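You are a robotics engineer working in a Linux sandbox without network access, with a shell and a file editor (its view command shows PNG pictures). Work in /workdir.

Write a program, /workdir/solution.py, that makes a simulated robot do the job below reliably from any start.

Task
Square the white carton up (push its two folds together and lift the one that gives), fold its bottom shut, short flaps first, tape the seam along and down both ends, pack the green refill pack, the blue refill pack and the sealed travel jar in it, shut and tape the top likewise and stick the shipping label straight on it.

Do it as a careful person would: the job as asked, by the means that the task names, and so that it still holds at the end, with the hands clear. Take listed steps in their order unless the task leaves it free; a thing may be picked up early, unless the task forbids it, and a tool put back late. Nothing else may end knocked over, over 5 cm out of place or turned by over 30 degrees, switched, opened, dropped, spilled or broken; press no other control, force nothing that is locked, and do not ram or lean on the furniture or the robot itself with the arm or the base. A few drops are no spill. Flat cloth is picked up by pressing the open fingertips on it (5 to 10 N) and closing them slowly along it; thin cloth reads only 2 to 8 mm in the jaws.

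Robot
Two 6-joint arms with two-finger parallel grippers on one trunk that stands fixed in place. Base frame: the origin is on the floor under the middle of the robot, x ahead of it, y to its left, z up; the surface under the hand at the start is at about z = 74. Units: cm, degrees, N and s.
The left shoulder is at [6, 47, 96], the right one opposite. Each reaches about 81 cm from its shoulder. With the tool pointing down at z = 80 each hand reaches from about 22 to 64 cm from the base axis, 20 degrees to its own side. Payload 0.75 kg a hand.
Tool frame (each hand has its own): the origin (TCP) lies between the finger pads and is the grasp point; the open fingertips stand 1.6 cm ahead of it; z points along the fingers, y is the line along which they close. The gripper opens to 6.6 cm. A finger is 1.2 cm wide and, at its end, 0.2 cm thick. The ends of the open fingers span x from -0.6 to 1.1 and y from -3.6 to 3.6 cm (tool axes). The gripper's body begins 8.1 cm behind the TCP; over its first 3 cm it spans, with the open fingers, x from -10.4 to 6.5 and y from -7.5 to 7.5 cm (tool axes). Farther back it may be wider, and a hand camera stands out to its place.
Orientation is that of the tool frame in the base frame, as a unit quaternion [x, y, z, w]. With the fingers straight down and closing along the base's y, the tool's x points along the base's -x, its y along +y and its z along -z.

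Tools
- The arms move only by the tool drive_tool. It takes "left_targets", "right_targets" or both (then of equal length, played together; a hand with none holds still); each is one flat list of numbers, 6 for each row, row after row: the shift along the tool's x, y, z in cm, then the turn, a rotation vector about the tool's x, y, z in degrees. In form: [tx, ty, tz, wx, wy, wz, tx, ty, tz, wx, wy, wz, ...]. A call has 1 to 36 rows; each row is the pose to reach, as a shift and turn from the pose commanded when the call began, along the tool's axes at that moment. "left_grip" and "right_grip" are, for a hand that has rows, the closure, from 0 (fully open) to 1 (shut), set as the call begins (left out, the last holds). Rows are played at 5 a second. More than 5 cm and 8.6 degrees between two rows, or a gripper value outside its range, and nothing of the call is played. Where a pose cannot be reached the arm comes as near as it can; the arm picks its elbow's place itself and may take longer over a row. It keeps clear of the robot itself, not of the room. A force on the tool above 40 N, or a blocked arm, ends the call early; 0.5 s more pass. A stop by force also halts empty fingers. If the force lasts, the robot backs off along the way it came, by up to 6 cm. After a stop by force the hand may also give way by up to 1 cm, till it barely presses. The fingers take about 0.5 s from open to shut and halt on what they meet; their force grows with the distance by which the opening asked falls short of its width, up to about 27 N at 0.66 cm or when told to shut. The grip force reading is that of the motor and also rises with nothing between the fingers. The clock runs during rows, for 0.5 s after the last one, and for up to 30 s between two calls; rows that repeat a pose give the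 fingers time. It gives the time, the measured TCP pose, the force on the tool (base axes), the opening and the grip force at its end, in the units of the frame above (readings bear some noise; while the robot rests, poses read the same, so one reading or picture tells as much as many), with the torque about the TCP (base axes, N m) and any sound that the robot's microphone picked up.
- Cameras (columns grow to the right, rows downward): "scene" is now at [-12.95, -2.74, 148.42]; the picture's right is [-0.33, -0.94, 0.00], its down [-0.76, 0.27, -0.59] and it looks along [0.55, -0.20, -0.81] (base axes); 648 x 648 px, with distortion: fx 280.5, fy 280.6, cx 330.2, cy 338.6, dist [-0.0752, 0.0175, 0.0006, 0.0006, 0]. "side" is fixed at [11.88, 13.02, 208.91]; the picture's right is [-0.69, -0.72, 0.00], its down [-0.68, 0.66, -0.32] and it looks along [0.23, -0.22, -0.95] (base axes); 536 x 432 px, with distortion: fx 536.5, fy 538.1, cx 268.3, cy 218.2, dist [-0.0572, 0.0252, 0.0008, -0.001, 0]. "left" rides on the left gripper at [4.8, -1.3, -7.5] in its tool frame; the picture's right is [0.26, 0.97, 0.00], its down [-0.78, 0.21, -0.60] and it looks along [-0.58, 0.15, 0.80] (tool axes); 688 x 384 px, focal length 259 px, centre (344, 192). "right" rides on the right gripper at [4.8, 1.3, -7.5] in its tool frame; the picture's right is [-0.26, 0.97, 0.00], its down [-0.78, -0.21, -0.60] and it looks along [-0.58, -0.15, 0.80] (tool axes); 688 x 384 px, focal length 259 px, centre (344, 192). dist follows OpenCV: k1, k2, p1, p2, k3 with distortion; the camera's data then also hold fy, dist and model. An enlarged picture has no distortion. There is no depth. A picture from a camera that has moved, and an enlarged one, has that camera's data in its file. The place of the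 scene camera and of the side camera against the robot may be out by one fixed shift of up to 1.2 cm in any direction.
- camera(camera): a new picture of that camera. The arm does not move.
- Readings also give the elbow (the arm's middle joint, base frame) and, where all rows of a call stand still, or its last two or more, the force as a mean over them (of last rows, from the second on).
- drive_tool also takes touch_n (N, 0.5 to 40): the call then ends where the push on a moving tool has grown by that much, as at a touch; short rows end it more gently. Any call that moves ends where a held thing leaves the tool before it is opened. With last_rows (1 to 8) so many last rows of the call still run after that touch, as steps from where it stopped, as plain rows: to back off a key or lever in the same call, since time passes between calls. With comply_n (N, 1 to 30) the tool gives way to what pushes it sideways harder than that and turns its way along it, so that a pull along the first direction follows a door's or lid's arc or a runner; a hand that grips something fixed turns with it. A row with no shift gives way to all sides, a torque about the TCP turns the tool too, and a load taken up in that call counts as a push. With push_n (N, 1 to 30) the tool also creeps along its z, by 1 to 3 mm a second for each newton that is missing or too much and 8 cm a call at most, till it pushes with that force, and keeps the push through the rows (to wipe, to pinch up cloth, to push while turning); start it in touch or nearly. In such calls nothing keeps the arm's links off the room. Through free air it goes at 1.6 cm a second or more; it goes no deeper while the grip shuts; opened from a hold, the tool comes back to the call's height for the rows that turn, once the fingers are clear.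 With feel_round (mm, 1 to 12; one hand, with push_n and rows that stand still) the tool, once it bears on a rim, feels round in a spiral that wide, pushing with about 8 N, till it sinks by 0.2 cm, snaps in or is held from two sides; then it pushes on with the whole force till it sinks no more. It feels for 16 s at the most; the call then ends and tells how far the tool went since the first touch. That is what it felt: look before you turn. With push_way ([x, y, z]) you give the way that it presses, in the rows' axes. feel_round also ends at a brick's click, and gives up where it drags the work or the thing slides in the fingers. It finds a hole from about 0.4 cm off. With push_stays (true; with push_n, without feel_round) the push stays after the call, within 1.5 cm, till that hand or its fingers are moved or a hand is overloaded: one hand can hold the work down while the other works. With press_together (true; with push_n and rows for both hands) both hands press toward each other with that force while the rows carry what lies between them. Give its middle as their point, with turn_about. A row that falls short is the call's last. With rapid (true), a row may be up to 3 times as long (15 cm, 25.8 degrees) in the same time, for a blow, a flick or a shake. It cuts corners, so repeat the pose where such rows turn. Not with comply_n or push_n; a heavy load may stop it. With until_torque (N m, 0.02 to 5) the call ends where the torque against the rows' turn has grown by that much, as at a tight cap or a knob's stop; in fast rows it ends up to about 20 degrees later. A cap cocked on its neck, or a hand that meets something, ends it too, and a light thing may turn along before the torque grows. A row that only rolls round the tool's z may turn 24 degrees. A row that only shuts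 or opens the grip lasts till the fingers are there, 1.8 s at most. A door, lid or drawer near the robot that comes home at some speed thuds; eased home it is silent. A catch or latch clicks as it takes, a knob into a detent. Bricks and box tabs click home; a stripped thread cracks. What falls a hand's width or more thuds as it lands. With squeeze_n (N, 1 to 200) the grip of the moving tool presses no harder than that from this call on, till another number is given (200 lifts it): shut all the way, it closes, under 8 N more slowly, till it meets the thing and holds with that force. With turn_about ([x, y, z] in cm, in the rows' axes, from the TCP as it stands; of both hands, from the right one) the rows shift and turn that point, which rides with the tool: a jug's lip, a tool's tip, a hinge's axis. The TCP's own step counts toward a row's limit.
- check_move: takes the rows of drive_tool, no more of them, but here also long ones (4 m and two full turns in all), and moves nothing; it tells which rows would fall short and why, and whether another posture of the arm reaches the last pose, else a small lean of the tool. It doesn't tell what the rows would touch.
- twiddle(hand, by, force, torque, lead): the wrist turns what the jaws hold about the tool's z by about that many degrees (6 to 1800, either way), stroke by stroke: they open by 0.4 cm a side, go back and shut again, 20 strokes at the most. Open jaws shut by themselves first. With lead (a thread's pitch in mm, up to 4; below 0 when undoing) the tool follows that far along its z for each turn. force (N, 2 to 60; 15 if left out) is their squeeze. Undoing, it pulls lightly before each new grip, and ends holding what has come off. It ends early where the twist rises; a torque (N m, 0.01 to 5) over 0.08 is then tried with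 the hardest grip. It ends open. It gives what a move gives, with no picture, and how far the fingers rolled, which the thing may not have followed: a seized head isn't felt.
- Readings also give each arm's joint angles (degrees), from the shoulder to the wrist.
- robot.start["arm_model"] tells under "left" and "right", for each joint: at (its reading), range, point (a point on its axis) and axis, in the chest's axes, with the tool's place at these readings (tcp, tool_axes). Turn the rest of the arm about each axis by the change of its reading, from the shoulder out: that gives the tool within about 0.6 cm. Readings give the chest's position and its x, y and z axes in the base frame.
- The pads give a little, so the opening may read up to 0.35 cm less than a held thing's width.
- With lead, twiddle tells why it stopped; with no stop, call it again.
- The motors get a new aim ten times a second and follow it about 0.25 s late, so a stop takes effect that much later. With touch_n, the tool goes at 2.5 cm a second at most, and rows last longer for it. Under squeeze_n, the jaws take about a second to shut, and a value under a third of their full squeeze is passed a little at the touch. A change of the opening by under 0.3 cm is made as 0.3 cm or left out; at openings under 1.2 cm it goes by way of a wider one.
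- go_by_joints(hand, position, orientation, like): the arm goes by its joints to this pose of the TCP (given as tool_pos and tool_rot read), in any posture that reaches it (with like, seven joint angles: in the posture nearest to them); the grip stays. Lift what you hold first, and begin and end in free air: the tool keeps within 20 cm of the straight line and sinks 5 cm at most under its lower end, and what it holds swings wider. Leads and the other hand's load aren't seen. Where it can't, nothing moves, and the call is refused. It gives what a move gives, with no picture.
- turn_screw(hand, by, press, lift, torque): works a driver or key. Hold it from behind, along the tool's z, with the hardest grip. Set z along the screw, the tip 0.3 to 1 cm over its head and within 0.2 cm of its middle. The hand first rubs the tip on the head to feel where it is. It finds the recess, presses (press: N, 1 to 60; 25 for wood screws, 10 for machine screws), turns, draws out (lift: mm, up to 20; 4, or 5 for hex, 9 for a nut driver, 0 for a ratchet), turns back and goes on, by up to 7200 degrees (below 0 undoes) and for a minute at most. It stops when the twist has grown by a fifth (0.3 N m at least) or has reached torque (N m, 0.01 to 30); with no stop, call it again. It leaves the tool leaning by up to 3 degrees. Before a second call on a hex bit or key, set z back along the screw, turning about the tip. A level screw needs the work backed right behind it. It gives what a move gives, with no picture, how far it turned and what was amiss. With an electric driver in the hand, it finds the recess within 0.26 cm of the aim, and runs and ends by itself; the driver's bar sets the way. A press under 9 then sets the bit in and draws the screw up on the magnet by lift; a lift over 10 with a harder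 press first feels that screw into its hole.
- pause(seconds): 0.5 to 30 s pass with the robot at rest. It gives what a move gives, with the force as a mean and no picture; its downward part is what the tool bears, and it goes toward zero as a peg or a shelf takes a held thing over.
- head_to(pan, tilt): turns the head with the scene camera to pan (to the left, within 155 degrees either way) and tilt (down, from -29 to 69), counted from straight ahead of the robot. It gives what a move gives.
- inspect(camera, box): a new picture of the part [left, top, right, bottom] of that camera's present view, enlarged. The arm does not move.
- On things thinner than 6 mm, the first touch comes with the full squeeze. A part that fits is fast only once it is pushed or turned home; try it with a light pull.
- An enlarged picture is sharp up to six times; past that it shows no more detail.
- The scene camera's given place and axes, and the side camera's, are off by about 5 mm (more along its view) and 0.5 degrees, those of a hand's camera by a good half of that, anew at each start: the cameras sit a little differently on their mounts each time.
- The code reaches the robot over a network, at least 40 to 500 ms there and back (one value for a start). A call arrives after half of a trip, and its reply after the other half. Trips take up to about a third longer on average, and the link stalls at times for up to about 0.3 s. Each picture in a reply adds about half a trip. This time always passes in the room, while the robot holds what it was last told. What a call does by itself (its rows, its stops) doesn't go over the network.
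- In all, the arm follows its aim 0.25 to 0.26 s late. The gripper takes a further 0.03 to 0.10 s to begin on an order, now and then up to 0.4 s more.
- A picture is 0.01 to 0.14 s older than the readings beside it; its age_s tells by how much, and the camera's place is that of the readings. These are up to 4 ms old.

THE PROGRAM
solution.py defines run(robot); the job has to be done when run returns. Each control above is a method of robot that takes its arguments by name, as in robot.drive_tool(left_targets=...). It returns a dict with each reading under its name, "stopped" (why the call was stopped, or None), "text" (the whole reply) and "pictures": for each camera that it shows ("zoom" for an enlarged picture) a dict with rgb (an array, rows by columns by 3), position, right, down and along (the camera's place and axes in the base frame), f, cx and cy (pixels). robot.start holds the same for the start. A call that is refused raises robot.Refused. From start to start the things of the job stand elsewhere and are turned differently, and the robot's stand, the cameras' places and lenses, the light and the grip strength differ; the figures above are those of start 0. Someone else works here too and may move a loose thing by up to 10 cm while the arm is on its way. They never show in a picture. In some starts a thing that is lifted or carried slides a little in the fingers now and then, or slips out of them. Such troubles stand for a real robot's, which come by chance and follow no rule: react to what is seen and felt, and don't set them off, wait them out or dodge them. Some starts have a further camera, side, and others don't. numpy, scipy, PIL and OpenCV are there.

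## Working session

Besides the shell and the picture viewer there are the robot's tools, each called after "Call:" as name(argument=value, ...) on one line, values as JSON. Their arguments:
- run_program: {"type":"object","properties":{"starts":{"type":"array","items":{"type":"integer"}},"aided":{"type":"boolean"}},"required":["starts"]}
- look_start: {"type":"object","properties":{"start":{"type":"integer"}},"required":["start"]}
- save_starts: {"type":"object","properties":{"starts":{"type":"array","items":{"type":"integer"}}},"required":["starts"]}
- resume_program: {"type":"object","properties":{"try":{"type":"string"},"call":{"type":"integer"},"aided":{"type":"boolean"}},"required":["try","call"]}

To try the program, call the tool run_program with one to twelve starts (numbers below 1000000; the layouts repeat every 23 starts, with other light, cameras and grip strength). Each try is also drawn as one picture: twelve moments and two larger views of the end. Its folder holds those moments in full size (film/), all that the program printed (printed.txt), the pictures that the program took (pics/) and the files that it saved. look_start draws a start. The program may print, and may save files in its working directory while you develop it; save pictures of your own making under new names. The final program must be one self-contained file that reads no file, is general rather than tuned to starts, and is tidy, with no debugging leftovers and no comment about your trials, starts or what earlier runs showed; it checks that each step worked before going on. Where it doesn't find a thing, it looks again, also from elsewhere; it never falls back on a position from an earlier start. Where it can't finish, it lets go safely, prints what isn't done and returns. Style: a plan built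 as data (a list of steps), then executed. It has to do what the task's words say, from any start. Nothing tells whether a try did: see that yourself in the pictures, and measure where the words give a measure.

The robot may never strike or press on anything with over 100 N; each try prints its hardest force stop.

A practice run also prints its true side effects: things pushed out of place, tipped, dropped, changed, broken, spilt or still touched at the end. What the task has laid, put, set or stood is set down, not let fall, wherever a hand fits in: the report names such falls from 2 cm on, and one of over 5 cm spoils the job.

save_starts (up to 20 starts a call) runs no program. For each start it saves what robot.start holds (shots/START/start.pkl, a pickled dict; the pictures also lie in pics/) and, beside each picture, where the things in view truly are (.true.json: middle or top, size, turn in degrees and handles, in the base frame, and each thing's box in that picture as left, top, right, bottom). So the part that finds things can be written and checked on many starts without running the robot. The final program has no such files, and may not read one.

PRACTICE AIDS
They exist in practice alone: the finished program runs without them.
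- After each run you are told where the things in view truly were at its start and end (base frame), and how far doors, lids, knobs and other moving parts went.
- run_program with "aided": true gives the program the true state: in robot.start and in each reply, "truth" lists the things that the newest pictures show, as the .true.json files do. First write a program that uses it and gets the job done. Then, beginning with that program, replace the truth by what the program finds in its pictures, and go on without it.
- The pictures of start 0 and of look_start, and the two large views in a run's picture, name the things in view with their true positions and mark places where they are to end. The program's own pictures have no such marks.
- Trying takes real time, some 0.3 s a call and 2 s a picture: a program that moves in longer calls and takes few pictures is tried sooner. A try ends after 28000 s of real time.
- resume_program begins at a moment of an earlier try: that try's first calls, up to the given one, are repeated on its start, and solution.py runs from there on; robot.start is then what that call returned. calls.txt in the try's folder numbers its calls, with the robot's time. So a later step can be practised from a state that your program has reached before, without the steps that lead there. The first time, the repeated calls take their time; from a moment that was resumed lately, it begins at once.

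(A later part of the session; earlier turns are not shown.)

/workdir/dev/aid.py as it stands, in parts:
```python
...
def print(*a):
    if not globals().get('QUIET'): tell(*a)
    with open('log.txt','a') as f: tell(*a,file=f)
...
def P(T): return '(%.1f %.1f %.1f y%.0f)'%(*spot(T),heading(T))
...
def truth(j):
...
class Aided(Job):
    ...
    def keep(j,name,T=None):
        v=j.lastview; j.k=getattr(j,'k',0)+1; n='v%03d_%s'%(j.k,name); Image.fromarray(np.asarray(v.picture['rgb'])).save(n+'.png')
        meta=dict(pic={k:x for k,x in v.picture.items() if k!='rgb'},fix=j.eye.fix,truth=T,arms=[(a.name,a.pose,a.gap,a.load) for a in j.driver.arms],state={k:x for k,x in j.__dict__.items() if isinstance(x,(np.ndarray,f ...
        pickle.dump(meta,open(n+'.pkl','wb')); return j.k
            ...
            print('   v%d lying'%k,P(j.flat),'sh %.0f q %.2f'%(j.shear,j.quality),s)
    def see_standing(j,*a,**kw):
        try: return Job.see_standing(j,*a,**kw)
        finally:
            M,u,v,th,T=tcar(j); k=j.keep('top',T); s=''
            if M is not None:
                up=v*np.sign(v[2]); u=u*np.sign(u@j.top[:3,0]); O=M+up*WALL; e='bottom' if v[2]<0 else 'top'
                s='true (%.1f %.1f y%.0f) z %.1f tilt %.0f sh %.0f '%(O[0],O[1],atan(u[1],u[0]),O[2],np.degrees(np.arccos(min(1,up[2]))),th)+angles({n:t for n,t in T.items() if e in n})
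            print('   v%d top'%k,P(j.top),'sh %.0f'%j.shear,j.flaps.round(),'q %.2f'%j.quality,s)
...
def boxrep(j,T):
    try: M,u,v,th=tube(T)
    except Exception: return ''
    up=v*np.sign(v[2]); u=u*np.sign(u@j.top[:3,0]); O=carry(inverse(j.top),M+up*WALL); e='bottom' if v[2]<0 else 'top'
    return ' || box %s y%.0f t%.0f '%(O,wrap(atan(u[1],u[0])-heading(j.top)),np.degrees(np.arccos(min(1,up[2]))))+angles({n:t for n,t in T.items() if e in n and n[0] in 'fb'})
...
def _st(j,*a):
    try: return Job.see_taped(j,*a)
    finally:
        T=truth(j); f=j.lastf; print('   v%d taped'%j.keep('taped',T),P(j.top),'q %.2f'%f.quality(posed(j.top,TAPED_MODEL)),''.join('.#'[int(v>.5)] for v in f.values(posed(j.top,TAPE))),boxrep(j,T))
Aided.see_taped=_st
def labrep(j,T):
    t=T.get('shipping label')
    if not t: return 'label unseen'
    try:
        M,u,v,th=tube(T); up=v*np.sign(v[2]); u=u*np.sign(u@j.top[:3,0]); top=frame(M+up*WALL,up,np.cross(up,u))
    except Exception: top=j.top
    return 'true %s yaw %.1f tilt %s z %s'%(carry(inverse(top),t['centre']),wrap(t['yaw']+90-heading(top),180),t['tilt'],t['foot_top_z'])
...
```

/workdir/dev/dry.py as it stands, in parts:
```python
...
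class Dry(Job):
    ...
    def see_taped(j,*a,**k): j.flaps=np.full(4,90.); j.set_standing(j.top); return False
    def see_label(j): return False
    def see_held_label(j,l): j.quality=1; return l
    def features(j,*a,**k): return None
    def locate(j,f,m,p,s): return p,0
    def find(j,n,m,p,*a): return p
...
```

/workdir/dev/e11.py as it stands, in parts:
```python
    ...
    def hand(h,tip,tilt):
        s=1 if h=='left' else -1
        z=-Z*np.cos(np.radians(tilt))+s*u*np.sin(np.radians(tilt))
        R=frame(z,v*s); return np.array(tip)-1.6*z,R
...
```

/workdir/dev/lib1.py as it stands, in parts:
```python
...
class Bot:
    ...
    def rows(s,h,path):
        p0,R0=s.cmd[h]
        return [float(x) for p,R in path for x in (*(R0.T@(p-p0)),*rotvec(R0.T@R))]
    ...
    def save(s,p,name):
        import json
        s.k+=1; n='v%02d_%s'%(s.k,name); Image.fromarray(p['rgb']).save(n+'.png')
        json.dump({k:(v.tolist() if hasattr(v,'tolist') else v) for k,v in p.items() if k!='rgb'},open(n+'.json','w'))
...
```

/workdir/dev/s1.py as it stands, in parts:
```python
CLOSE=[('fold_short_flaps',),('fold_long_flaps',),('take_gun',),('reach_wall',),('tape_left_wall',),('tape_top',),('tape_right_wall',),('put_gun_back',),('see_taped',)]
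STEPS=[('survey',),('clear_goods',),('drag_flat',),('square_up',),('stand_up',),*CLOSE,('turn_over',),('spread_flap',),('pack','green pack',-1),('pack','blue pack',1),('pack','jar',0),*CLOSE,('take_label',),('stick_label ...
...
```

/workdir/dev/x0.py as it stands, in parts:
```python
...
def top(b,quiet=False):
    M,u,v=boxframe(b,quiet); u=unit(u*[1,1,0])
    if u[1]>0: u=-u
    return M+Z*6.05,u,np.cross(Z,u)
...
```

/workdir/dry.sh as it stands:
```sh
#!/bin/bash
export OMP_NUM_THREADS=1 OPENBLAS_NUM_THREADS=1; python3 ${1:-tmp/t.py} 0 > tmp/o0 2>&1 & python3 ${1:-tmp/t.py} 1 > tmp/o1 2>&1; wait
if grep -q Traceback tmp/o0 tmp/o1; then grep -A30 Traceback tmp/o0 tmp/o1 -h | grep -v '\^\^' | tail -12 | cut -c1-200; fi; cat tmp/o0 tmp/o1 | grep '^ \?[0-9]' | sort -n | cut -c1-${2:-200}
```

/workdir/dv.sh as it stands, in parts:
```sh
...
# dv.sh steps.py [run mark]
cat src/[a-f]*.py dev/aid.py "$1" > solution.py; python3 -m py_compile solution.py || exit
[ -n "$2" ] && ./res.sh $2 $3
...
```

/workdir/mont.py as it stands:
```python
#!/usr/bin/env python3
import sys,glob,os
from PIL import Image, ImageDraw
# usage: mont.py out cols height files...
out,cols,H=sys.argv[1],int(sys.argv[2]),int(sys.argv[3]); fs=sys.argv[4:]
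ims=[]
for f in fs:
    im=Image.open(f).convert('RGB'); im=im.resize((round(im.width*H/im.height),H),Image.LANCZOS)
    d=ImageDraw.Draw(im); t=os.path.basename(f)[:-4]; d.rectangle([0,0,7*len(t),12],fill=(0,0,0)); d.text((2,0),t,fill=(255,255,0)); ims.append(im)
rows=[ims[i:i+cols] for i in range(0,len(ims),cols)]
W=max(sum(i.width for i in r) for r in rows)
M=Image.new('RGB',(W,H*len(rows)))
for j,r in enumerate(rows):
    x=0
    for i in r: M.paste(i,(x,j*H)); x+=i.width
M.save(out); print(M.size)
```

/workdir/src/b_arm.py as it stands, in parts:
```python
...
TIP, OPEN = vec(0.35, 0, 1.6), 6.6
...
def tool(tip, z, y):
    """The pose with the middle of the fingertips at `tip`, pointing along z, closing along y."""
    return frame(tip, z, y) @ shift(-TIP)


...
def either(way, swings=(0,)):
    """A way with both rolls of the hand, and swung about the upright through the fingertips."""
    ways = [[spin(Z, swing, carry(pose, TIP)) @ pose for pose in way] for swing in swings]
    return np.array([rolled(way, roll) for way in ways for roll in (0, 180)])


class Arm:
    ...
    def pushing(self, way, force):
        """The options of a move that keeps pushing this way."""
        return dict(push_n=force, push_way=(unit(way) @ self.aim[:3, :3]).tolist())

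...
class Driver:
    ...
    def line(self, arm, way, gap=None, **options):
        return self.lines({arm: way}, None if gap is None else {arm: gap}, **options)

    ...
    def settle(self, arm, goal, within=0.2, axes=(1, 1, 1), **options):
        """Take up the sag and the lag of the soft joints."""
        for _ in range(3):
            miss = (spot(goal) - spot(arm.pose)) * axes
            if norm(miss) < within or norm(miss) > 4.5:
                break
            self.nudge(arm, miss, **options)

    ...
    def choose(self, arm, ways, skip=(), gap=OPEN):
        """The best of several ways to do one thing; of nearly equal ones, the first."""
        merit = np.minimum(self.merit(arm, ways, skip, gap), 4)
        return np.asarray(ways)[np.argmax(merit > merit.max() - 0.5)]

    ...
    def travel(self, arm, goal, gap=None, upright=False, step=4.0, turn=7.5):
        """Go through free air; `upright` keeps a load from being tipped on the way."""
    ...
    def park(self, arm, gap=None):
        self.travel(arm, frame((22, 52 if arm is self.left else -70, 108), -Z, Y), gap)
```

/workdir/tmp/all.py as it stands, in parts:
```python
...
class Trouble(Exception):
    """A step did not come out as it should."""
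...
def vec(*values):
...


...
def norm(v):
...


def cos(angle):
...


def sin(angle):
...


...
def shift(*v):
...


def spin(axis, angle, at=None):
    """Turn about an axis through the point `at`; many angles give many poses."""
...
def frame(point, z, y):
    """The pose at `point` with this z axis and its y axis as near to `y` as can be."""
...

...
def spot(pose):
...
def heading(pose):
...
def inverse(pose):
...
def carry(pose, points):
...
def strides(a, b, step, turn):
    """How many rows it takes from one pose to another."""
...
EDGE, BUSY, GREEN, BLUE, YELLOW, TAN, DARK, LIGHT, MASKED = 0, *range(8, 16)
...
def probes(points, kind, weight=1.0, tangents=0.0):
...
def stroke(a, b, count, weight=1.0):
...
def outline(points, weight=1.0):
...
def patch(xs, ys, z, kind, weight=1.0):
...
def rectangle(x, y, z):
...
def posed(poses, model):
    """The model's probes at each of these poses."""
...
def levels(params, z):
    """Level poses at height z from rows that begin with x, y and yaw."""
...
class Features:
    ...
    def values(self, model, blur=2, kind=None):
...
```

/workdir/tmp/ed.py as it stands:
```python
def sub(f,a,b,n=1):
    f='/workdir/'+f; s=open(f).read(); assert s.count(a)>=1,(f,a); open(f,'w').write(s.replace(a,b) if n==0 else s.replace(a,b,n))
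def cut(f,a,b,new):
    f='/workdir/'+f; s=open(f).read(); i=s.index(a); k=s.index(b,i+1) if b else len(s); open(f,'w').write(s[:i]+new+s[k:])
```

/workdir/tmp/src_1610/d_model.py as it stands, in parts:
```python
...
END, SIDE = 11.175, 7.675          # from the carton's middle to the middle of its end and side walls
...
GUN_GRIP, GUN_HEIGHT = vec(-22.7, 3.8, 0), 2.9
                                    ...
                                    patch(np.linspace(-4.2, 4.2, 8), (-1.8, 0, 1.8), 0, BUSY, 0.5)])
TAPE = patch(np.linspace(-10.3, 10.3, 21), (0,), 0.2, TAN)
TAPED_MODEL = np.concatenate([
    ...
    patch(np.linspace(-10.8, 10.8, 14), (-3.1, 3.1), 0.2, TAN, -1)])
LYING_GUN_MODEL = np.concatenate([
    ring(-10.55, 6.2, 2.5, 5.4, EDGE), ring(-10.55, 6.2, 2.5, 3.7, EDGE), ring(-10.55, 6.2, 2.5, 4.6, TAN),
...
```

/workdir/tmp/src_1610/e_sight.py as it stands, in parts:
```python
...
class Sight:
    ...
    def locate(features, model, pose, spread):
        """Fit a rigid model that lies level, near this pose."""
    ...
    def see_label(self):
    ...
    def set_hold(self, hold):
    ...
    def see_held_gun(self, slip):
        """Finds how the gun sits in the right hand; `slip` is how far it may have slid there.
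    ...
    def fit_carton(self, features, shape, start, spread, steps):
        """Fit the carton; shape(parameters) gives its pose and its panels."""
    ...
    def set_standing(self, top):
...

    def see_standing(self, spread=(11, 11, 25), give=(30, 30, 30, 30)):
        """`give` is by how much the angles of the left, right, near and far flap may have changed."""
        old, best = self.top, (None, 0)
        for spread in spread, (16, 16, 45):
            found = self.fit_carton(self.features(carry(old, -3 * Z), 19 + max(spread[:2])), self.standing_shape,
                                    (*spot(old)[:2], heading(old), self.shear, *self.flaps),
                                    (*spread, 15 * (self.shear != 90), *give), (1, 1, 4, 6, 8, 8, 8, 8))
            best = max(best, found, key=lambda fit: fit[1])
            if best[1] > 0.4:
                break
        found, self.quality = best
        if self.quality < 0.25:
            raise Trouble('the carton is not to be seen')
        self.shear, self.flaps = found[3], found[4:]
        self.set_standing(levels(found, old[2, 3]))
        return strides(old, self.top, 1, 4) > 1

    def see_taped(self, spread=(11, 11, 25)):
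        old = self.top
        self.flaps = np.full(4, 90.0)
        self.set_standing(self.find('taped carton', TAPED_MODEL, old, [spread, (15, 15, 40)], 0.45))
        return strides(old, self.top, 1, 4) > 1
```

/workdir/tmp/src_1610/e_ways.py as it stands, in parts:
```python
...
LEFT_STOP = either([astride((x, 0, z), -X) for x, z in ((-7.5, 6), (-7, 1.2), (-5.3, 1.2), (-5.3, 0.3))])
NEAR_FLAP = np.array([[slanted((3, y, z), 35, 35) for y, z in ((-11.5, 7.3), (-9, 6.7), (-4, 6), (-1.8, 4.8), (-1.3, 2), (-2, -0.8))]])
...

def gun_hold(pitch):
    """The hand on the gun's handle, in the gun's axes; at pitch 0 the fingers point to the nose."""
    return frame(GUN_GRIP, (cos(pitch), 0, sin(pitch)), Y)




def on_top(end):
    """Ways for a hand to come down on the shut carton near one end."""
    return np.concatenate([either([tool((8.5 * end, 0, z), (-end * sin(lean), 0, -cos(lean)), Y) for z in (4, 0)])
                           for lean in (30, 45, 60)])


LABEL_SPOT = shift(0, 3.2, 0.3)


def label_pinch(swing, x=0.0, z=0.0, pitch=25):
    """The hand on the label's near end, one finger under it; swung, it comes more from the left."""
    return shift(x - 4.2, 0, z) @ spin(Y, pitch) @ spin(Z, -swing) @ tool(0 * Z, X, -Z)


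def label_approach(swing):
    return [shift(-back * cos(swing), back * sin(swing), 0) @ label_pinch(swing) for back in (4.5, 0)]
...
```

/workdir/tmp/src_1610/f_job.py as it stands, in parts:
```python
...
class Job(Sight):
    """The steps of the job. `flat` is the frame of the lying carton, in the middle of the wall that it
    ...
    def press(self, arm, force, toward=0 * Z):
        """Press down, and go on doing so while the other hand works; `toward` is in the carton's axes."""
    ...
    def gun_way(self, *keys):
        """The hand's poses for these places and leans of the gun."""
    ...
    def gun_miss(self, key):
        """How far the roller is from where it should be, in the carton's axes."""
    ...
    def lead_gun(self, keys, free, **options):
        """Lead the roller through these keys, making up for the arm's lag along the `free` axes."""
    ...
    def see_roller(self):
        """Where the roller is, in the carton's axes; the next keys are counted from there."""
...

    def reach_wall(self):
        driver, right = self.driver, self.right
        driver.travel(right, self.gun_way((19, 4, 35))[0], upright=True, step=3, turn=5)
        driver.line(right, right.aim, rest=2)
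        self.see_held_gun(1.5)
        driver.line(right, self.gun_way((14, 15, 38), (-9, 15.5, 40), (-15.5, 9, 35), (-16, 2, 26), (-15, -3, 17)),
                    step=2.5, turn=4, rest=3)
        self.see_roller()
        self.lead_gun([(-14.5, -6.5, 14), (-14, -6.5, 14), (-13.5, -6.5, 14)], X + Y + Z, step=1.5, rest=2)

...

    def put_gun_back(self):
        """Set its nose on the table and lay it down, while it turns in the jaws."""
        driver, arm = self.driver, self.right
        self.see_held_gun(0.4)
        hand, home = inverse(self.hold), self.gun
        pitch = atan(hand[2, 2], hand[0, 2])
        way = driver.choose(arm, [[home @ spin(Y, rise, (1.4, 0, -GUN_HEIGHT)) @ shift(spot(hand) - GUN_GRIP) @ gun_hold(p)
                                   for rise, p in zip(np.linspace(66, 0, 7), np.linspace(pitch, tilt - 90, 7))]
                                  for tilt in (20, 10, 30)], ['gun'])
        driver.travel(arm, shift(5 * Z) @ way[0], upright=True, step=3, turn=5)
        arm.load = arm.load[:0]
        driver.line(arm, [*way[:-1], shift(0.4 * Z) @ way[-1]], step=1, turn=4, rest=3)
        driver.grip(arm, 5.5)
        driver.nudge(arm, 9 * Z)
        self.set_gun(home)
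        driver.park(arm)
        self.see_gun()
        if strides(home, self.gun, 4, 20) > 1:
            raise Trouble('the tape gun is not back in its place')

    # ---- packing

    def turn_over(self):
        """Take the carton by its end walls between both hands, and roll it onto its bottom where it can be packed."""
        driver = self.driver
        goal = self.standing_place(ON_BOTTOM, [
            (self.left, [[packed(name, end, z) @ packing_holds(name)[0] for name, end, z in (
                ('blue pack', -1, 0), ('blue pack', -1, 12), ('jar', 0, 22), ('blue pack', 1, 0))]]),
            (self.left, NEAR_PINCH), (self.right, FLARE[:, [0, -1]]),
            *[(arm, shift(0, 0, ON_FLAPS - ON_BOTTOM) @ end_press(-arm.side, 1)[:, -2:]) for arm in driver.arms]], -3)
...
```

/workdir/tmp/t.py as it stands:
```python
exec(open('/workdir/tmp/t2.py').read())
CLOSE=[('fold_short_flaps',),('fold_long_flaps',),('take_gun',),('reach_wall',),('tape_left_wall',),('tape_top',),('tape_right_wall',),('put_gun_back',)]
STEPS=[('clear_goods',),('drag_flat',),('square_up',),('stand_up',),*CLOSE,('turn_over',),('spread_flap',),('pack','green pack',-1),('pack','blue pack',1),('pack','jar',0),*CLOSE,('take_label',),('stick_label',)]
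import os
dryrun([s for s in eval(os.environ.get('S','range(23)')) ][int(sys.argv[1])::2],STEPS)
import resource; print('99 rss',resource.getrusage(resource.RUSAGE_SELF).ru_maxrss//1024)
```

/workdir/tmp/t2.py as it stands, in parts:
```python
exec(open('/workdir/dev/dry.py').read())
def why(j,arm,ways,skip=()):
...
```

View /workdir/tmp/m.png

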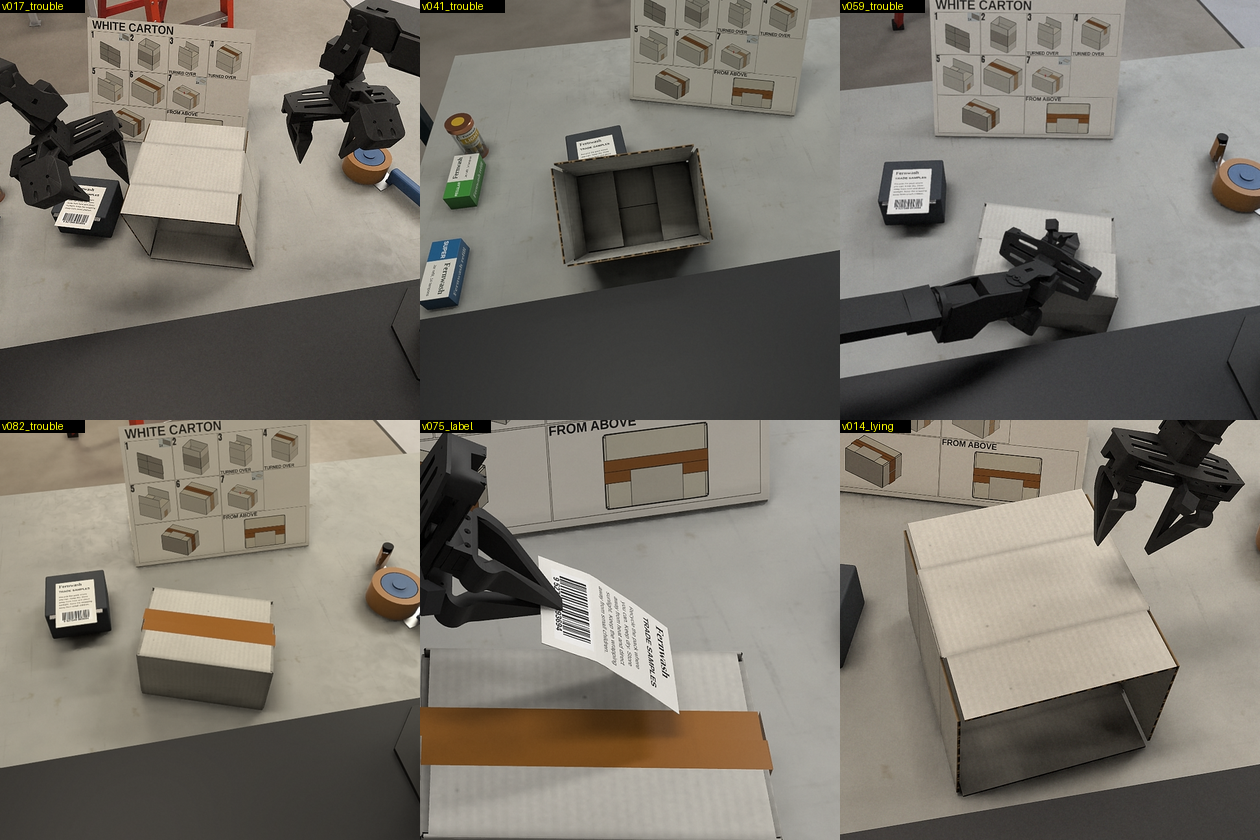

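```bash
cd /workdir; python3 - <<'P'
exec(open('tmp/ed.py').read())
# models
cut('src/d_model.py','TAPE = patch','LYING_GUN_MODEL','''SHUT_MODEL = np.concatenate([outline(rectangle(END + 0.1, SIDE + 0.15, 0.15)),
                             *[stroke((x, -SIDE, 0), (x, -SIDE, -11), 10) for x in (-END - 0.15, END + 0.15)]])
TAPE = patch(np.linspace(-10.3, 10.3, 21), (0,), 0.2, TAN)
TAPED_MODEL = np.concatenate([
    SHUT_MODEL, outline(rectangle(END + 0.2, 2.4, 0.2)),
    patch(np.linspace(-10.8, 10.8, 14), (-1.8, 1.8), 0.2, TAN), patch((-12, 12), (-1.5, 0, 1.5), 0.2, TAN, -2),
    patch(np.linspace(-10.8, 10.8, 14), (-3.1, 3.1), 0.2, TAN, -1)])
''')
cut('src/e_sight.py','    def see_standing','    def see_taped','''    def see_standing(self, spread=(11, 11, 25), give=(30, 30, 30, 30)):
        """`give` is by how much the angles of the left, right, near and far flap may have changed.

        A carton that may have moved by over 5 cm is also looked for more widely.
        """
        old, best = self.top, (None, 0)
        for spread in [spread] + [(16, 16, 45)] * (spread[0] > 5):
            found = self.fit_carton(self.features(carry(old, -3 * Z), 19 + max(spread[:2])), self.standing_shape,
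                                    (*spot(old)[:2], heading(old), self.shear, *self.flaps),
                                    (*spread, 15 * (self.shear != 90), *give), (1, 1, 4, 6, 8, 8, 8, 8))
            best = found if found[1] > best[1] + 0.08 else best
            if best[1] > 0.4:
                break
        found, self.quality = best
        if self.quality < 0.25:
            raise Trouble('the carton is not to be seen')
        self.shear, self.flaps = found[3], found[4:]
        self.set_standing(levels(found, old[2, 3]))
        return strides(old, self.top, 1, 4) > 1

    def see_seam(self):
        """Follows the shut carton while it is taped; tells up to which x the tape lies on the seam."""
        features = self.features(carry(self.top, -2 * Z), 18)
        top, self.quality = self.locate(features, SHUT_MODEL, self.top, (2.2, 2.2, 7))
        if self.quality > 0.35:
            self.set_standing(top)
        laid = (features.values(posed(self.top, TAPE)) > 0.5) | (features.values(posed(self.top, TAPE), kind=MASKED) > 0.5)
        return np.r_[TAPE[:, 0], END + 0.5][np.argmin(np.r_[laid, False])] - 0.5

    def see_wall_tape(self, arm):
        """How far down its end wall the tape reaches, as the hand there sees it."""
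        depths = np.arange(0.5, 9, 0.25)
        wall = probes([[(-arm.side * (END + 0.2), y, -z) for y in (-1, 0, 1)] for z in depths], TAN)
        features = self.features(carry(self.top, wall[10, 1, :3]), hand=arm, masked=False)
        laid = features.values(posed(self.top, wall.reshape(-1, 8))).reshape(-1, 3).max(1) > 0.5
        return depths[np.argmin(np.r_[laid[:-1], False])]

''')
sub('src/e_ways.py','''    return frame(GUN_GRIP, (cos(pitch), 0, sin(pitch)), Y)




def on_top(end):
    """Ways for a hand to come down on the shut carton near one end."""
    return np.concatenate([either([tool((8.5 * end, 0, z), (-end * sin(lean), 0, -cos(lean)), Y) for z in (4, 0)])
                           for lean in (30, 45, 60)])
''','''    return frame(GUN_GRIP, (cos(pitch), 0, sin(pitch)), Y)


def wall_view(end):
    """Poses from which a hand's camera sees an end wall between the open fingers."""
    return np.array([[spin(Z, swing, end * END * X) @ tool((end * (END + 7), 0, 1), (-end * sin(lean), 0, -cos(lean)), -end * Y)]
                     for swing, lean in product((0, 15, -15), (20, 35, 5))])


def end_hold(end):
    """Ways for a slanted hand to come up to an end wall and press on it."""
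    return np.concatenate([either([tool((end * (END + out), 0, -4.5), (-end * sin(lean), 0, -cos(lean)), Y) for out in (3, -1.2)])
                           for lean in (55, 40, 70)])


def on_top(end):
    """Ways for a hand to come down on the shut carton near one end."""
    return np.concatenate([either([tool((8.5 * end, 0, z), (-end * sin(lean), 0, -cos(lean)), Y) for z in (4, 0)])
                           for lean in (30, 45, 60)])
''')
cut('src/f_job.py','    def reach_wall','    def put_gun_back','''    def take_drift(self, hold):
        """Go on with this hold, but with the roller as far across the seam as it was last seen."""
        pose, across = self.right.pose, self.top[:3, 1]
        self.set_hold(inverse(pose) @ shift(across * (spot(pose @ self.hold - pose @ hold) @ across)) @ pose @ hold)

    def see_drift(self):
        """Where the roller is while the gun bends in the jaws; only its drift across the seam is made up for."""
        hold, trim = self.hold, self.trim
        roller = self.see_roller()
        self.take_drift(hold)
        self.trim = trim * (X + Z) + self.trim * Y
        return roller

    def centre_roller(self, key):
        """Bring the roller to this key in free air, right over the seam."""
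        for _ in range(4):
            self.lead_gun([key, key], X + Y + Z, step=1, rest=2)
            if abs(self.see_roller()[1]) < 0.3:
                break
        self.unloaded = self.hold

    def reach_wall(self):
        driver, right = self.driver, self.right
        driver.travel(right, self.gun_way((19, 4, 35))[0], upright=True, step=3, turn=5)
        driver.line(right, right.aim, rest=2)
        self.see_held_gun(1.5)
        driver.line(right, self.gun_way((14, 15, 38), (-9, 15.5, 40), (-15.5, 9, 35), (-16, 2, 26), (-15, -3, 17)),
                    step=2.5, turn=4, rest=3)
        self.see_roller()
        self.lead_gun([(-14.5, -6.5, 14)], X + Y + Z, step=1.5, rest=2)
        self.centre_roller((-13.7, -6.5, 14))

    def tape_left_wall(self):
        """Lean the roller on the wall, as hard as the gun bears in the jaws, and roll up it onto the top."""
        self.lead_gun([(x, -6.5, 14 + 1.4 * (-13.5 - x)) for x in (-12, -11, -10, -9, -8, -7)], Y)
        for z, lean in (-5.5, 6), (-4, 9), (-2.5, 13), (-1, 17):
            self.see_drift()
            self.lead_gun([(-7, z, lean)], Y + Z, step=0.5)
        self.lead_gun([(-7, 0, 18)], Y + Z, step=0.5)
        for z in 0.8, 1.3, 1.7, 2.1, 2.5:
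            self.lead_gun([(-7, z, 18)], Y, step=0.25, rest=3)
            if self.see_drift()[0] > -9.6:
                return
        raise Trouble('the roller does not get onto the carton')

    def roll(self, xs):
        """Press the roller on the top and roll it along the seam."""
        right = self.right
        for x in xs:
            self.trim[2] = spot(right.aim @ self.hold)[2] - self.top[2, 3] - 1.3
            self.lead_gun([(x, 1.3, lean_at(x))], X + Y, rest=2, **right.pushing(-Z, 11))
            if abs(self.gun_miss((x, 1.3))[2]) > 3.5:
                raise Trouble('the roller has left the carton')

    def lift_roller(self):
        self.take_drift(self.unloaded)
        self.trim *= Y
        x = spot(inverse(self.top) @ self.right.pose @ self.hold)[0]
        self.lead_gun([(x, 2.8, lean_at(x))], X + Y + Z)

    def tape_top(self):
        """Roll along the seam; where the roller has strayed or the tape has not followed, set it down anew."""
        driver, left, right = self.driver, self.left, self.right
        holding = True
        self.press(right, 11, 0.7 * X)
        for _ in range(12):
            laid, (x, across, _) = self.see_seam(), self.see_roller()
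            if laid > 7.5 and x > 9.6:
                return
            if laid < max(x - 3.2, -10) or abs(across) > 0.65:
                self.lift_roller()
                x = max(min(laid - 0.5, x), -10.2)
                self.centre_roller((x, 2.6, lean_at(x)))
                self.lead_gun([(x, 1.2, lean_at(x))], Y, step=0.4)
                self.press(right, 11)
                self.see_roller()
                self.roll([x + 1, x + 2])
            else:
                if holding:
                    self.press(right, 11)
                    driver.line(left, [shift(7 * Z) @ left.aim, self.top @ shift(0, -6, 1) @ NEAR_FLAP[0, 0]], step=1.5)
                    holding = False
                self.roll(np.linspace(x, 10.3 if x > 3 else x + 6, 5)[1:])
        raise Trouble('the tape does not take on the seam')

    def tape_right_wall(self):
        """Roll down the wall against the left hand, and tip the blade onto the tape."""
        driver, left, right = self.driver, self.left, self.right
        stop = driver.choose(left, self.top @ LEFT_STOP, ['carton'])
        driver.travel(left, stop[0], OPEN)
        driver.settle(left, stop[0], 0.3)
        driver.line(left, left.lag @ stop[1:], step=0.8)
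        self.press(left, 12, 0.5 * X)
        self.see_seam()
        self.take_drift(self.unloaded)
        self.trim *= Y
        self.lead_gun([(11.3, 1.5, 38), (12.7, 1.7, 45)], Y)
        self.see_roller()
        self.lead_gun([(14, 0.5, 60)], X + Y + Z)
        self.centre_roller((14, -0.3, 68))
        self.lead_gun([(13.3, -0.3, 68), (12.5, -0.3, 68), (11.8, -0.3, 68)], Y + Z)
        driver.line(right, right.aim, rest=8, **right.pushing(-self.top[:3, 0], 8))
        self.see_roller()
        for z, lean in (-1, 64), (-2.5, 62), (-4, 60), (-5.5, 58), (-5.5, 52), (-5.5, 47), (-5.5, 42), (-5.5, 37):
            self.trim[0] = spot(inverse(self.top) @ right.aim @ self.hold)[0] - 13
            driver.heard = ''
            self.lead_gun([(13, z, lean)], Y + Z, step=0.5, rest=2, **right.pushing(-self.top[:3, 0], 8))
            if 'snap' in driver.heard and lean < 55:
                break
        self.trim *= Y + Z
        self.lead_gun([(16, -5.5, 45), (20, -2, 35)], Y)
        driver.line(left, [shift(-1.5 * self.top[:3, 0] + 3 * Z) @ left.aim, stop[0]])
        driver.park(left)

''')
sub('src/f_job.py','''    # ---- packing
''','''    def check_tape(self):
        """Look at the seam from above, and at each end wall with a hand."""
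        driver = self.driver
        self.see_taped()
        laid, depths = self.see_seam(), []
        for arm in driver.arms:
            driver.travel(arm, driver.choose(arm, self.top @ wall_view(-arm.side))[0], OPEN)
            depths.append(self.see_wall_tape(arm))
        if laid < END - 1 or min(depths) < 3:
            raise Trouble('the tape does not run along the seam and down both ends')

    # ---- packing
''')
sub('src/e_ways.py','''def gun_hold(pitch):''','''def lean_at(x):
    """How far the gun leans while it rolls along the top."""
    return np.interp(x, (-8, 0, 3), (20, 26, 32))


def gun_hold(pitch):''')
# dev
sub('dev/aid.py','def labrep(j,T):','''def _ss(j):
    r=Job.see_seam(j); T=truth(j); print('   v%d seam'%j.keep('seam',T),P(j.top),'q %.2f laid %.1f'%(j.quality,r),boxrep(j,T)); return r
Aided.see_seam=_ss
def _sw(j,arm):
    r=Job.see_wall_tape(j,arm); print('   v%d wall'%j.keep('wall'),arm.name,r); return r
Aided.see_wall_tape=_sw
def labrep(j,T):''')
sub('dev/s1.py',"('see_taped',)","('check_tape',)")
sub('dev/dry.py',"    def see_label(j): return False\n","    def see_label(j): return False\n    def see_seam(j): return spot(inverse(j.top)@j.right.pose@j.hold)[0]+(9 if not len(j.right.load) else 0) if len(j.right.load) else 12\n    def see_wall_tape(j,a): return 5\n")
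sub('tmp/t.py',"('put_gun_back',)]","('put_gun_back',),('check_tape',)]")
P
cat > tmp/lg.py <<'E'
import sys,re,glob
# lg.py run from to: compact log
for d in sorted(glob.glob('/workdir/runs/%s*'%sys.argv[1])):
    a,b=int(sys.argv[2]),int(sys.argv[3]); o=d.split('/')[-1]+':'; L=open(d+'/log.txt').read().split('\n'); first=[int(l.split()[0][1:]) for l in L if l.startswith('#')]; n=first[0]-1 if first else a
    for l in L:
        if l.startswith('#'):
            n=int(l.split()[0][1:])
            if a<n<=b: o+=' #%d'%n
            continue
        if l.startswith('TROUBLE'): o+=' '+l[:150]
        if not a<=n<b: continue
        g=lambda p:(re.search(p,l) or [0,'?'])[1]; c=lambda s:','.join(s.split())
        if 'heard' in l: o+=' '+''.join(w[0] for w in re.findall('rip|snap|thud|click',l))
        elif ' held q' in l: o+=' (p%s %s e%s)'%(g(r'pitch (\S+)'),c(g(r'roller \[(.*?)\]')),(g(r'err \[(.*?)\]').split()+['?'])[1])
        elif ' seam ' in l: o+=' [q%s L%s b%s]'%(g(r'q (\S+)'),g(r'laid (\S+)'),c(g(r'box \[(.*?)\]')))
        elif ' wall ' in l: o+=' W'+l.split()[-1]
        elif ': F at' in l: o+=' F'+g(r'F at (\d+)')
    print(o)
E
printf "CLOSE=[('fold_short_flaps',),('fold_long_flaps',),('take_gun',),('reach_wall',),('tape_left_wall',),('tape_top',),('tape_right_wall',),('put_gun_back',),('check_tape',)]\nSTEPS=[('survey',),('clear_goods',),('drag_flat',),('square_up',),('stand_up',),*CLOSE]\nLOUD=()\nQUIET=1\n" > dev/s4.py; S="[0,3]" ./dry.sh tmp/t.py 300; ./dv.sh dev/s4.py 132_start1061 8
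```

```text
 0 e25 drag_ m0.8 stand m0.8 fold_ m0.8 turn_ m1.5 fold_ m1.1 take_ m2.4 t949 cpu20
 3 e22 drag_ m-0.3 stand m1.2 fold_ m1.2 turn_ m1.3 fold_ m0.5 take_ m2.5 t932 cpu19
99 rss 173
99 rss 173
132_start1061 call 219
```

Call:
resume_program(try="132_start1061", call=219, aided=true)

```text
start 1061: the program ran to its end; ended at 538 s after 40 calls; force stops 1, the hardest at 40 N; side effects: order box back bottom is still touched; order gun is still touched; picture: runs/133_start1061/film.png
truly, at the start (base frame, cm): white carton middle [35.8, -19.6, 74.2], turned -62.0 degrees; refill pack middle [25.8, 7.2, 76.0], turned -91.0 degrees; white carton inside top [30.9, -22.2, 81.8], turned -62.0 degrees; refill pack middle [38.8, 6.8, 76.0], turned -30.0 degrees; sealed travel jar middle [35.7, 29.3, 79.1], turned -63.0 degrees; shipping label middle [51.6, 11.4, 81.5], turned -92.0 degrees; white carton back wall middle [42.8, -32.9, 75.1], turned to 178.0 degrees (shut 90.0, open 0.0); white carton back top flap middle [51.5, -28.2, 75.1], turned to 0.0 degrees (shut 90.0, open 0.0); white carton back bottom flap middle [34.1, -37.5, 75.1], turned to 0.0 degrees (shut 90.0, open 0.0); white carton left wall middle [34.1, -16.5, 74.8], turned to 2.0 degrees (shut 90.0, open 0.0); white carton front top flap middle [44.5, -15.0, 74.2], turned to 0.0 degrees (shut 90.0, open 0.0); white carton front bottom flap middle [27.0, -24.3, 74.2], turned to 0.0 degrees (shut 90.0, open 0.0); white carton left top flap middle [42.5, -12.1, 74.8], turned to 0.0 degrees (shut 90.0, open 0.0); white carton left bottom flap middle [25.7, -21.0, 74.8], turned to 0.0 degrees (shut 90.0, open 0.0); blue tape gun middle [42.5, -53.3, 76.9], turned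 17.0 degrees; label feeder middle [54.2, 11.3, 77.7], turned -92.0 degrees
truly, at the end (base frame, cm): white carton middle [21.5, -14.1, 87.6], turned -87.0 degrees; refill pack middle [47.9, 37.8, 76.0], turned 0.0 degrees; white carton inside top [29.2, -13.7, 93.1], turned -87.0 degrees; refill pack middle [33.5, 37.8, 76.0], turned 0.0 degrees; sealed travel jar middle [60.5, 38.1, 79.1], turned -62.0 degrees; shipping label middle [51.6, 11.4, 81.5], turned -92.0 degrees; white carton back bottom flap middle [33.0, -13.7, 93.6], turned to 91.3 degrees (shut 90.0, open 0.0); white carton right bottom flap middle [29.5, -21.3, 92.2], turned to 107.5 degrees (shut 90.0, open 0.0); white carton front bottom flap middle [25.3, -13.9, 93.7], turned to 90.1 degrees (shut 90.0, open 0.0); white carton back wall middle [36.9, -13.6, 87.6], turned to 90.7 degrees (shut 90.0, open 0.0); white carton right wall middle [29.7, -25.0, 87.6], turned to 89.3 degrees (shut 90.0, open 0.0); white carton left bottom flap middle [28.8, -6.4, 92.5], turned to 102.6 degrees (shut 90.0, open 0.0); blue tape gun middle [28.8, -2.7, 104.9], turned 100.0 degrees; white carton left wall middle [28.7, -2.6, 87.6], turned to 89.3 degrees (shut 90.0, open 0.0); white carton right top flap middle [29.7, -25.0, 78.1], turned to -0.0 degrees (shut 90.0, open 0.0); white carton back top flap middle [36.8, -13.5, 77.8], turned to 0.3 degrees (shut 90.0, open 0.0)
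truly, parts that move: white carton back wall turns from 90 (shut) to 0 (open) degrees: 178 at the start, 45 to 178 on the way, 90.7 at the end; white carton back top flap turns from 90 (shut) to 0 (open) degrees: 0 at the start, -2.8 to 6.1 on the way, 0.3 at the end; white carton back bottom flap turns from 90 (shut) to 0 (open) degrees: 0 at the start, -12.5 to 91.3 on the way, 91.3 at the end; white carton left wall turns from 90 (shut) to 0 (open) degrees: 2 at the start, 2 to 135 on the way, 89.3 at the end; white carton front top flap turns from 90 (shut) to 0 (open) degrees: 0 at the start, -3 to 4.9 on the way, 1.4 at the end; white carton front bottom flap turns from 90 (shut) to 0 (open) degrees: 0 at the start, 0 to 90.2 on the way, 90.1 at the end; white carton left top flap turns from 90 (shut) to 0 (open) degrees: 0 at the start, 0 to 0 on the way, 0 at the end; white carton left bottom flap turns from 90 (shut) to 0 (open) degrees: 0 at the start, 0 to 169.1 on the way, 102.6 at the end
TROUBLE 10 tape_top [] Trouble('the roller has left the carton') [('tape_top', 1793), ('roll', 1769)] call 258
```

```bash
cd /workdir; python3 tmp/lg.py 133 8 14; python3 mont.py tmp/m.png 2 330 runs/133*/v*_wall.png
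```

```text
133_start1061: (p16 20.4,4.9,4.5 e-0.) (p16 -14.1,0.1,-3.1 e-0.2) (p16 -13.8,0.3,-5.7 e-0.) #9 (p16 -12.,-0.2,-5.6 e0.2) r (p16 -11.8,-0.2,-5.3 e0.1) (p16 -11.7,-0.,-4.2 e0.1) r (p16 -11.6,-0.,-1.7 e0.) r r (p16 -10.8,-0.,1.2 e-0.1) (p18 -8.6,-0.1,1.8 e-0.2) #10 r [q0.54 L-10.8 b0.2,0.3,-0.] (p18 -8.4,0.5,1.4 e-0.4) (p18 -10.8,0.4,2.6 e-0.2) r (p18 -11.7,-0.5,-2.1 e-0.1) s TROUBLE 10 tape_top [] Trouble('the roller has left the carton') [('tape_top', 1793), ('roll', 1769)] call 258Traceback (most recent call last):
  File "/workdir/mont.py", line 8, in <module>
    im=Image.open(f).convert('RGB'); im=im.resize((round(im.width*H/im.height),H),Image.LANCZOS)
       ~~~~~~~~~~^^^
    fp = builtins.open(filename, "rb")
FileNotFoundError: [Errno 2] No such file or directory: 'runs/133*/v*_wall.png'
```

```bash
cd /workdir; python3 - <<'P'
from PIL import Image; import glob
f=glob.glob('runs/133*/v*_seam.png')[0]; Image.open(f).crop((60,130,420,430)).resize((600,500)).save('tmp/m.png')
P
```

```text
(no output)
```

View /workdir/tmp/m.png

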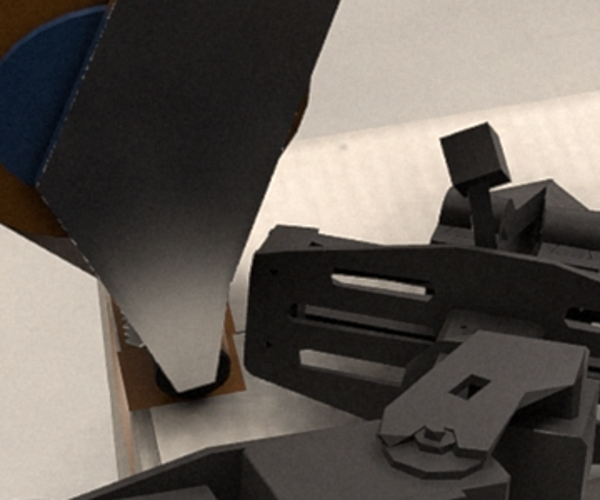

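```bash
cd /workdir; python3 - <<'P'
exec(open('tmp/ed.py').read())
sub('src/d_model.py','TAPE = patch(np.linspace(-10.3, 10.3, 21), (0,), 0.2, TAN)\n','''SEAM_TAPE = patch(np.linspace(-10.5, 10.5, 22), np.linspace(-2.2, 2.2, 12), 0.2, TAN).reshape(22, 12, 8)
WALL_TAPE = probes([[(END + 0.2, y, -z) for y in (-1, 0, 1)] for z in np.arange(0.5, 9, 0.25)], TAN)
''')
cut('src/e_sight.py','        laid = (features.values(posed(self.top, TAPE))','    def see_taped','''        return self.tape_end(features, self.top, SEAM_TAPE)[0]

    def see_wall_tape(self, arm):
        """How far down its end wall the tape reaches, as the hand there sees it."""
        wall = self.top @ spin(Z, 180 * (arm.side > 0))
        return -self.tape_end(self.features(carry(wall, (END, 0, -3)), hand=arm, masked=False), wall, WALL_TAPE)[2]

    @staticmethod
    def tape_end(features, pose, rows):
        """The place of the first row of probes in which no tape shows, or of the last row."""
        laid = features.values(posed(pose, rows.reshape(-1, 8))).reshape(len(rows), -1).max(1) > 0.5
        return rows[np.argmin(np.r_[laid[:-1], False]), 0, :3]

''')
sub('src/f_job.py','''            if abs(self.see_roller()[1]) < 0.3:
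                break
        self.unloaded''','''            self.see_roller()
            if norm(self.gun_miss(key) / vec(0.6, 0.35, 0.8)) < 1:
                break
        self.unloaded''')
sub('src/f_job.py','''                x = max(min(laid - 0.5, x), -10.2)
                self.centre_roller((x, 2.6, lean_at(x)))
                self.lead_gun([(x, 1.2, lean_at(x))], Y, step=0.4)
                self.press(right, 11)
                self.see_roller()
''','''                x = max(min(laid - 0.5, x), -9.3)
                self.centre_roller((x, 2.6, lean_at(x)))
                self.lead_gun([(x, 1.2, lean_at(x))], Y, step=0.4)
                self.press(right, 11, 0.9 * X)
                self.see_roller()
''')
sub('src/f_job.py','laid < END - 1 or','laid < 10 or')
sub('src/f_job.py','if laid > 7.5 and x > 9.6','if laid > 8 and x > 9.6')
sub('dev/aid.py',",''.join('.#'[int(v>.5)] for v in f.values(posed(j.top,TAPE))),",",j.tape_end(f,j.top,SEAM_TAPE)[0],")
P
./dv.sh dev/s4.py 133_start1061 10
```

```text
133_start1061 call 247
```

Call:
resume_program(try="133_start1061", call=247, aided=true)

```text
start 1061: the program ran to its end; ended at 642 s after 72 calls; force stops 0; side effects: none; picture: runs/134_start1061/film.png
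truly, at the start (base frame, cm): white carton middle [35.8, -19.6, 74.2], turned -62.0 degrees; refill pack middle [25.8, 7.2, 76.0], turned -91.0 degrees; white carton inside top [30.9, -22.2, 81.8], turned -62.0 degrees; refill pack middle [38.8, 6.8, 76.0], turned -30.0 degrees; sealed travel jar middle [35.7, 29.3, 79.1], turned -63.0 degrees; shipping label middle [51.6, 11.4, 81.5], turned -92.0 degrees; white carton back wall middle [42.8, -32.9, 75.1], turned to 178.0 degrees (shut 90.0, open 0.0); white carton back top flap middle [51.5, -28.2, 75.1], turned to 0.0 degrees (shut 90.0, open 0.0); white carton back bottom flap middle [34.1, -37.5, 75.1], turned to 0.0 degrees (shut 90.0, open 0.0); white carton left wall middle [34.1, -16.5, 74.8], turned to 2.0 degrees (shut 90.0, open 0.0); white carton front top flap middle [44.5, -15.0, 74.2], turned to 0.0 degrees (shut 90.0, open 0.0); white carton front bottom flap middle [27.0, -24.3, 74.2], turned to 0.0 degrees (shut 90.0, open 0.0); white carton left top flap middle [42.5, -12.1, 74.8], turned to 0.0 degrees (shut 90.0, open 0.0); white carton left bottom flap middle [25.7, -21.0, 74.8], turned to 0.0 degrees (shut 90.0, open 0.0); blue tape gun middle [42.5, -53.3, 76.9], turned 17.0 degrees; label feeder middle [54.2, 11.3, 77.7], turned -92.0 degrees
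truly, at the end (base frame, cm): white carton middle [62.6, -22.2, 90.7], turned -112.0 degrees; refill pack middle [47.9, 37.8, 76.0], turned 0.0 degrees; white carton inside top [64.6, -23.0, 81.5], turned -112.0 degrees; refill pack middle [33.5, 37.8, 76.0], turned 0.0 degrees; sealed travel jar middle [60.5, 38.1, 79.1], turned -62.0 degrees; shipping label middle [51.6, 11.4, 81.5], turned -92.0 degrees; white carton right top flap middle [47.5, -28.1, 87.1], turned to 0.0 degrees (shut 90.0, open 0.0); blue tape gun middle [31.9, -54.4, 77.5], turned -75.0 degrees; white carton right wall middle [55.6, -31.5, 83.5], turned to 89.5 degrees (shut 90.0, open 0.0); white carton front top flap middle [54.1, -18.7, 94.4], turned to -0.9 degrees (shut 90.0, open 0.0); white carton right bottom flap middle [61.1, -29.7, 81.8], turned to 103.7 degrees (shut 90.0, open 0.0); white carton back top flap middle [48.9, -16.6, 80.4], turned to 4.7 degrees (shut 90.0, open 0.0); white carton front bottom flap middle [66.4, -23.8, 84.9], turned to 91.3 degrees (shut 90.0, open 0.0)
truly, parts that move: white carton back wall turns from 90 (shut) to 0 (open) degrees: 178 at the start, 90.5 to 178 on the way, 90.5 at the end; white carton back top flap turns from 90 (shut) to 0 (open) degrees: 0 at the start, 0 to 4.7 on the way, 4.7 at the end; white carton back bottom flap turns from 90 (shut) to 0 (open) degrees: 0 at the start, 0 to 91.3 on the way, 91 at the end; white carton left wall turns from 90 (shut) to 0 (open) degrees: 2 at the start, 2 to 89.5 on the way, 89.5 at the end; white carton front top flap turns from 90 (shut) to 0 (open) degrees: 0 at the start, -4.7 to 3.9 on the way, -0.9 at the end; white carton front bottom flap turns from 90 (shut) to 0 (open) degrees: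 0 at the start, 0 to 91.3 on the way, 91.3 at the end; white carton left top flap turns from 90 (shut) to 0 (open) degrees: 0 at the start, 0 to 0 on the way, 0 at the end; white carton left bottom flap turns from 90 (shut) to 0 (open) degrees: 0 at the start, 0 to 106 on the way, 106 at the end
TROUBLE 12 put_gun_back [] Trouble('the right arm was stopped on its way') [('put_gun_back', 1844), ('travel', 425)] call 318
```

```bash
cd /workdir; python3 tmp/lg.py 134 8 14; python3 mont.py tmp/m.png 2 330 runs/134*/v*_wall.png
```

```text
134_start1061: [q0.54 L-9.5 b0.3,0.3,-0.] (p18 -8.4,0.6,1.4 e-0.1) r r r [q0.62 L-4.5 b0.2,0.4,-0.] (p18 -4.1,0.4,1.4 e-0.3) r r r [q0.60 L1.5 b0.2,0.4,-0.] (p17 2.,0.1,1.3 e-0.2) r r r [q0.66 L6.5 b0.2,0.4,-0.] (p17 7.6,0.3,1.3 e-0.1) r r [q0.70 L9.5 b0.1,0.4,0.1] (p18 10.2,0.1,1.2 e-0.1) #11 r [q0.35 L-10.5 b1.7,1.8,-0.] (p18 12.3,-0.5,1.1 e-0.) r (p18 13.5,-0.,0.9 e0.2) (p18 13.2,-0.,1. e0.5) (p18 13.4,0.,0.8 e0.2) (p17 13.2,0.,0.9 e0.2) r r (p17 9.1,-0.1,0.8 e0.2) r r r r rrr r #12 (p16 10.6,-0.4,1. e1.2) s TROUBLE 12 put_gun_back [] Trouble('the right arm was stopped on its way') [('put_gun_back', 1844), ('travel', 425)] call 318Traceback (most recent call last):
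  File "/workdir/mont.py", line 8, in <module>
    im=Image.open(f).convert('RGB'); im=im.resize((round(im.width*H/im.height),H),Image.LANCZOS)
       ~~~~~~~~~~^^^
    fp = builtins.open(filename, "rb")
FileNotFoundError: [Errno 2] No such file or directory: 'runs/134*/v*_wall.png'
```

```bash
cd /workdir; python3 - <<'P'
exec(open('tmp/ed.py').read())
sub('src/f_job.py','''        self.see_seam()
        self.take_drift(self.unloaded)
''','''        self.take_drift(self.unloaded)
''')
sub('src/e_sight.py','''        if self.quality > 0.35:
            self.set_standing(top)''','''        if self.quality > 0.47:
            self.set_standing(top)''')
sub('src/f_job.py','''            if norm(self.gun_miss(key) / vec(0.6, 0.35, 0.8)) < 1:
                break
''','''            if norm(self.gun_miss(key) / vec(0.6, 0.35, 0.8)) < 1:
                break
        if norm(self.gun_miss(key)) > 1.4:
            raise Trouble('the roller does not get to its place')
''')
P
sed 's/^LOUD=.*/LOUD=("stand_up",)/; s/,\*CLOSE\]/]/' dev/s4.py > dev/s5.py; ./dv.sh dev/s5.py 132_start1066 4; sed -n '151,161p' runs/132_start1066/calls.txt | tr '\n' ';'; ls runs/132_start1066/film runs/132_start1066/pics | tr '\n' ' ' | cut -c1-300
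```

```text
132_start1066 call 150
151 330.4 s drive_tool;152 331.3 s go_by_joints;153 333.3 s drive_tool;154 335.2 s drive_tool;155 342.2 s drive_tool;156 344.9 s drive_tool;157 346.6 s drive_tool;158 348.3 s drive_tool;159 348.4 s inspect;160 350.5 s inspect;161 360.9 s drive_tool;runs/132_start1066/film: 00_0s.png 01_19s.png 02_53s.png 03_71s.png 04_91s.png 05_119s.png 06_143s.png 07_180s.png 08_214s.png 09_266s.png 10_321s.png 11_368s.png  runs/132_start1066/pics: 000_left.json 000_left.png 000_right.json 000_right.png 000_scene.json 000_scene.png 000_side.json 000_side.png
```

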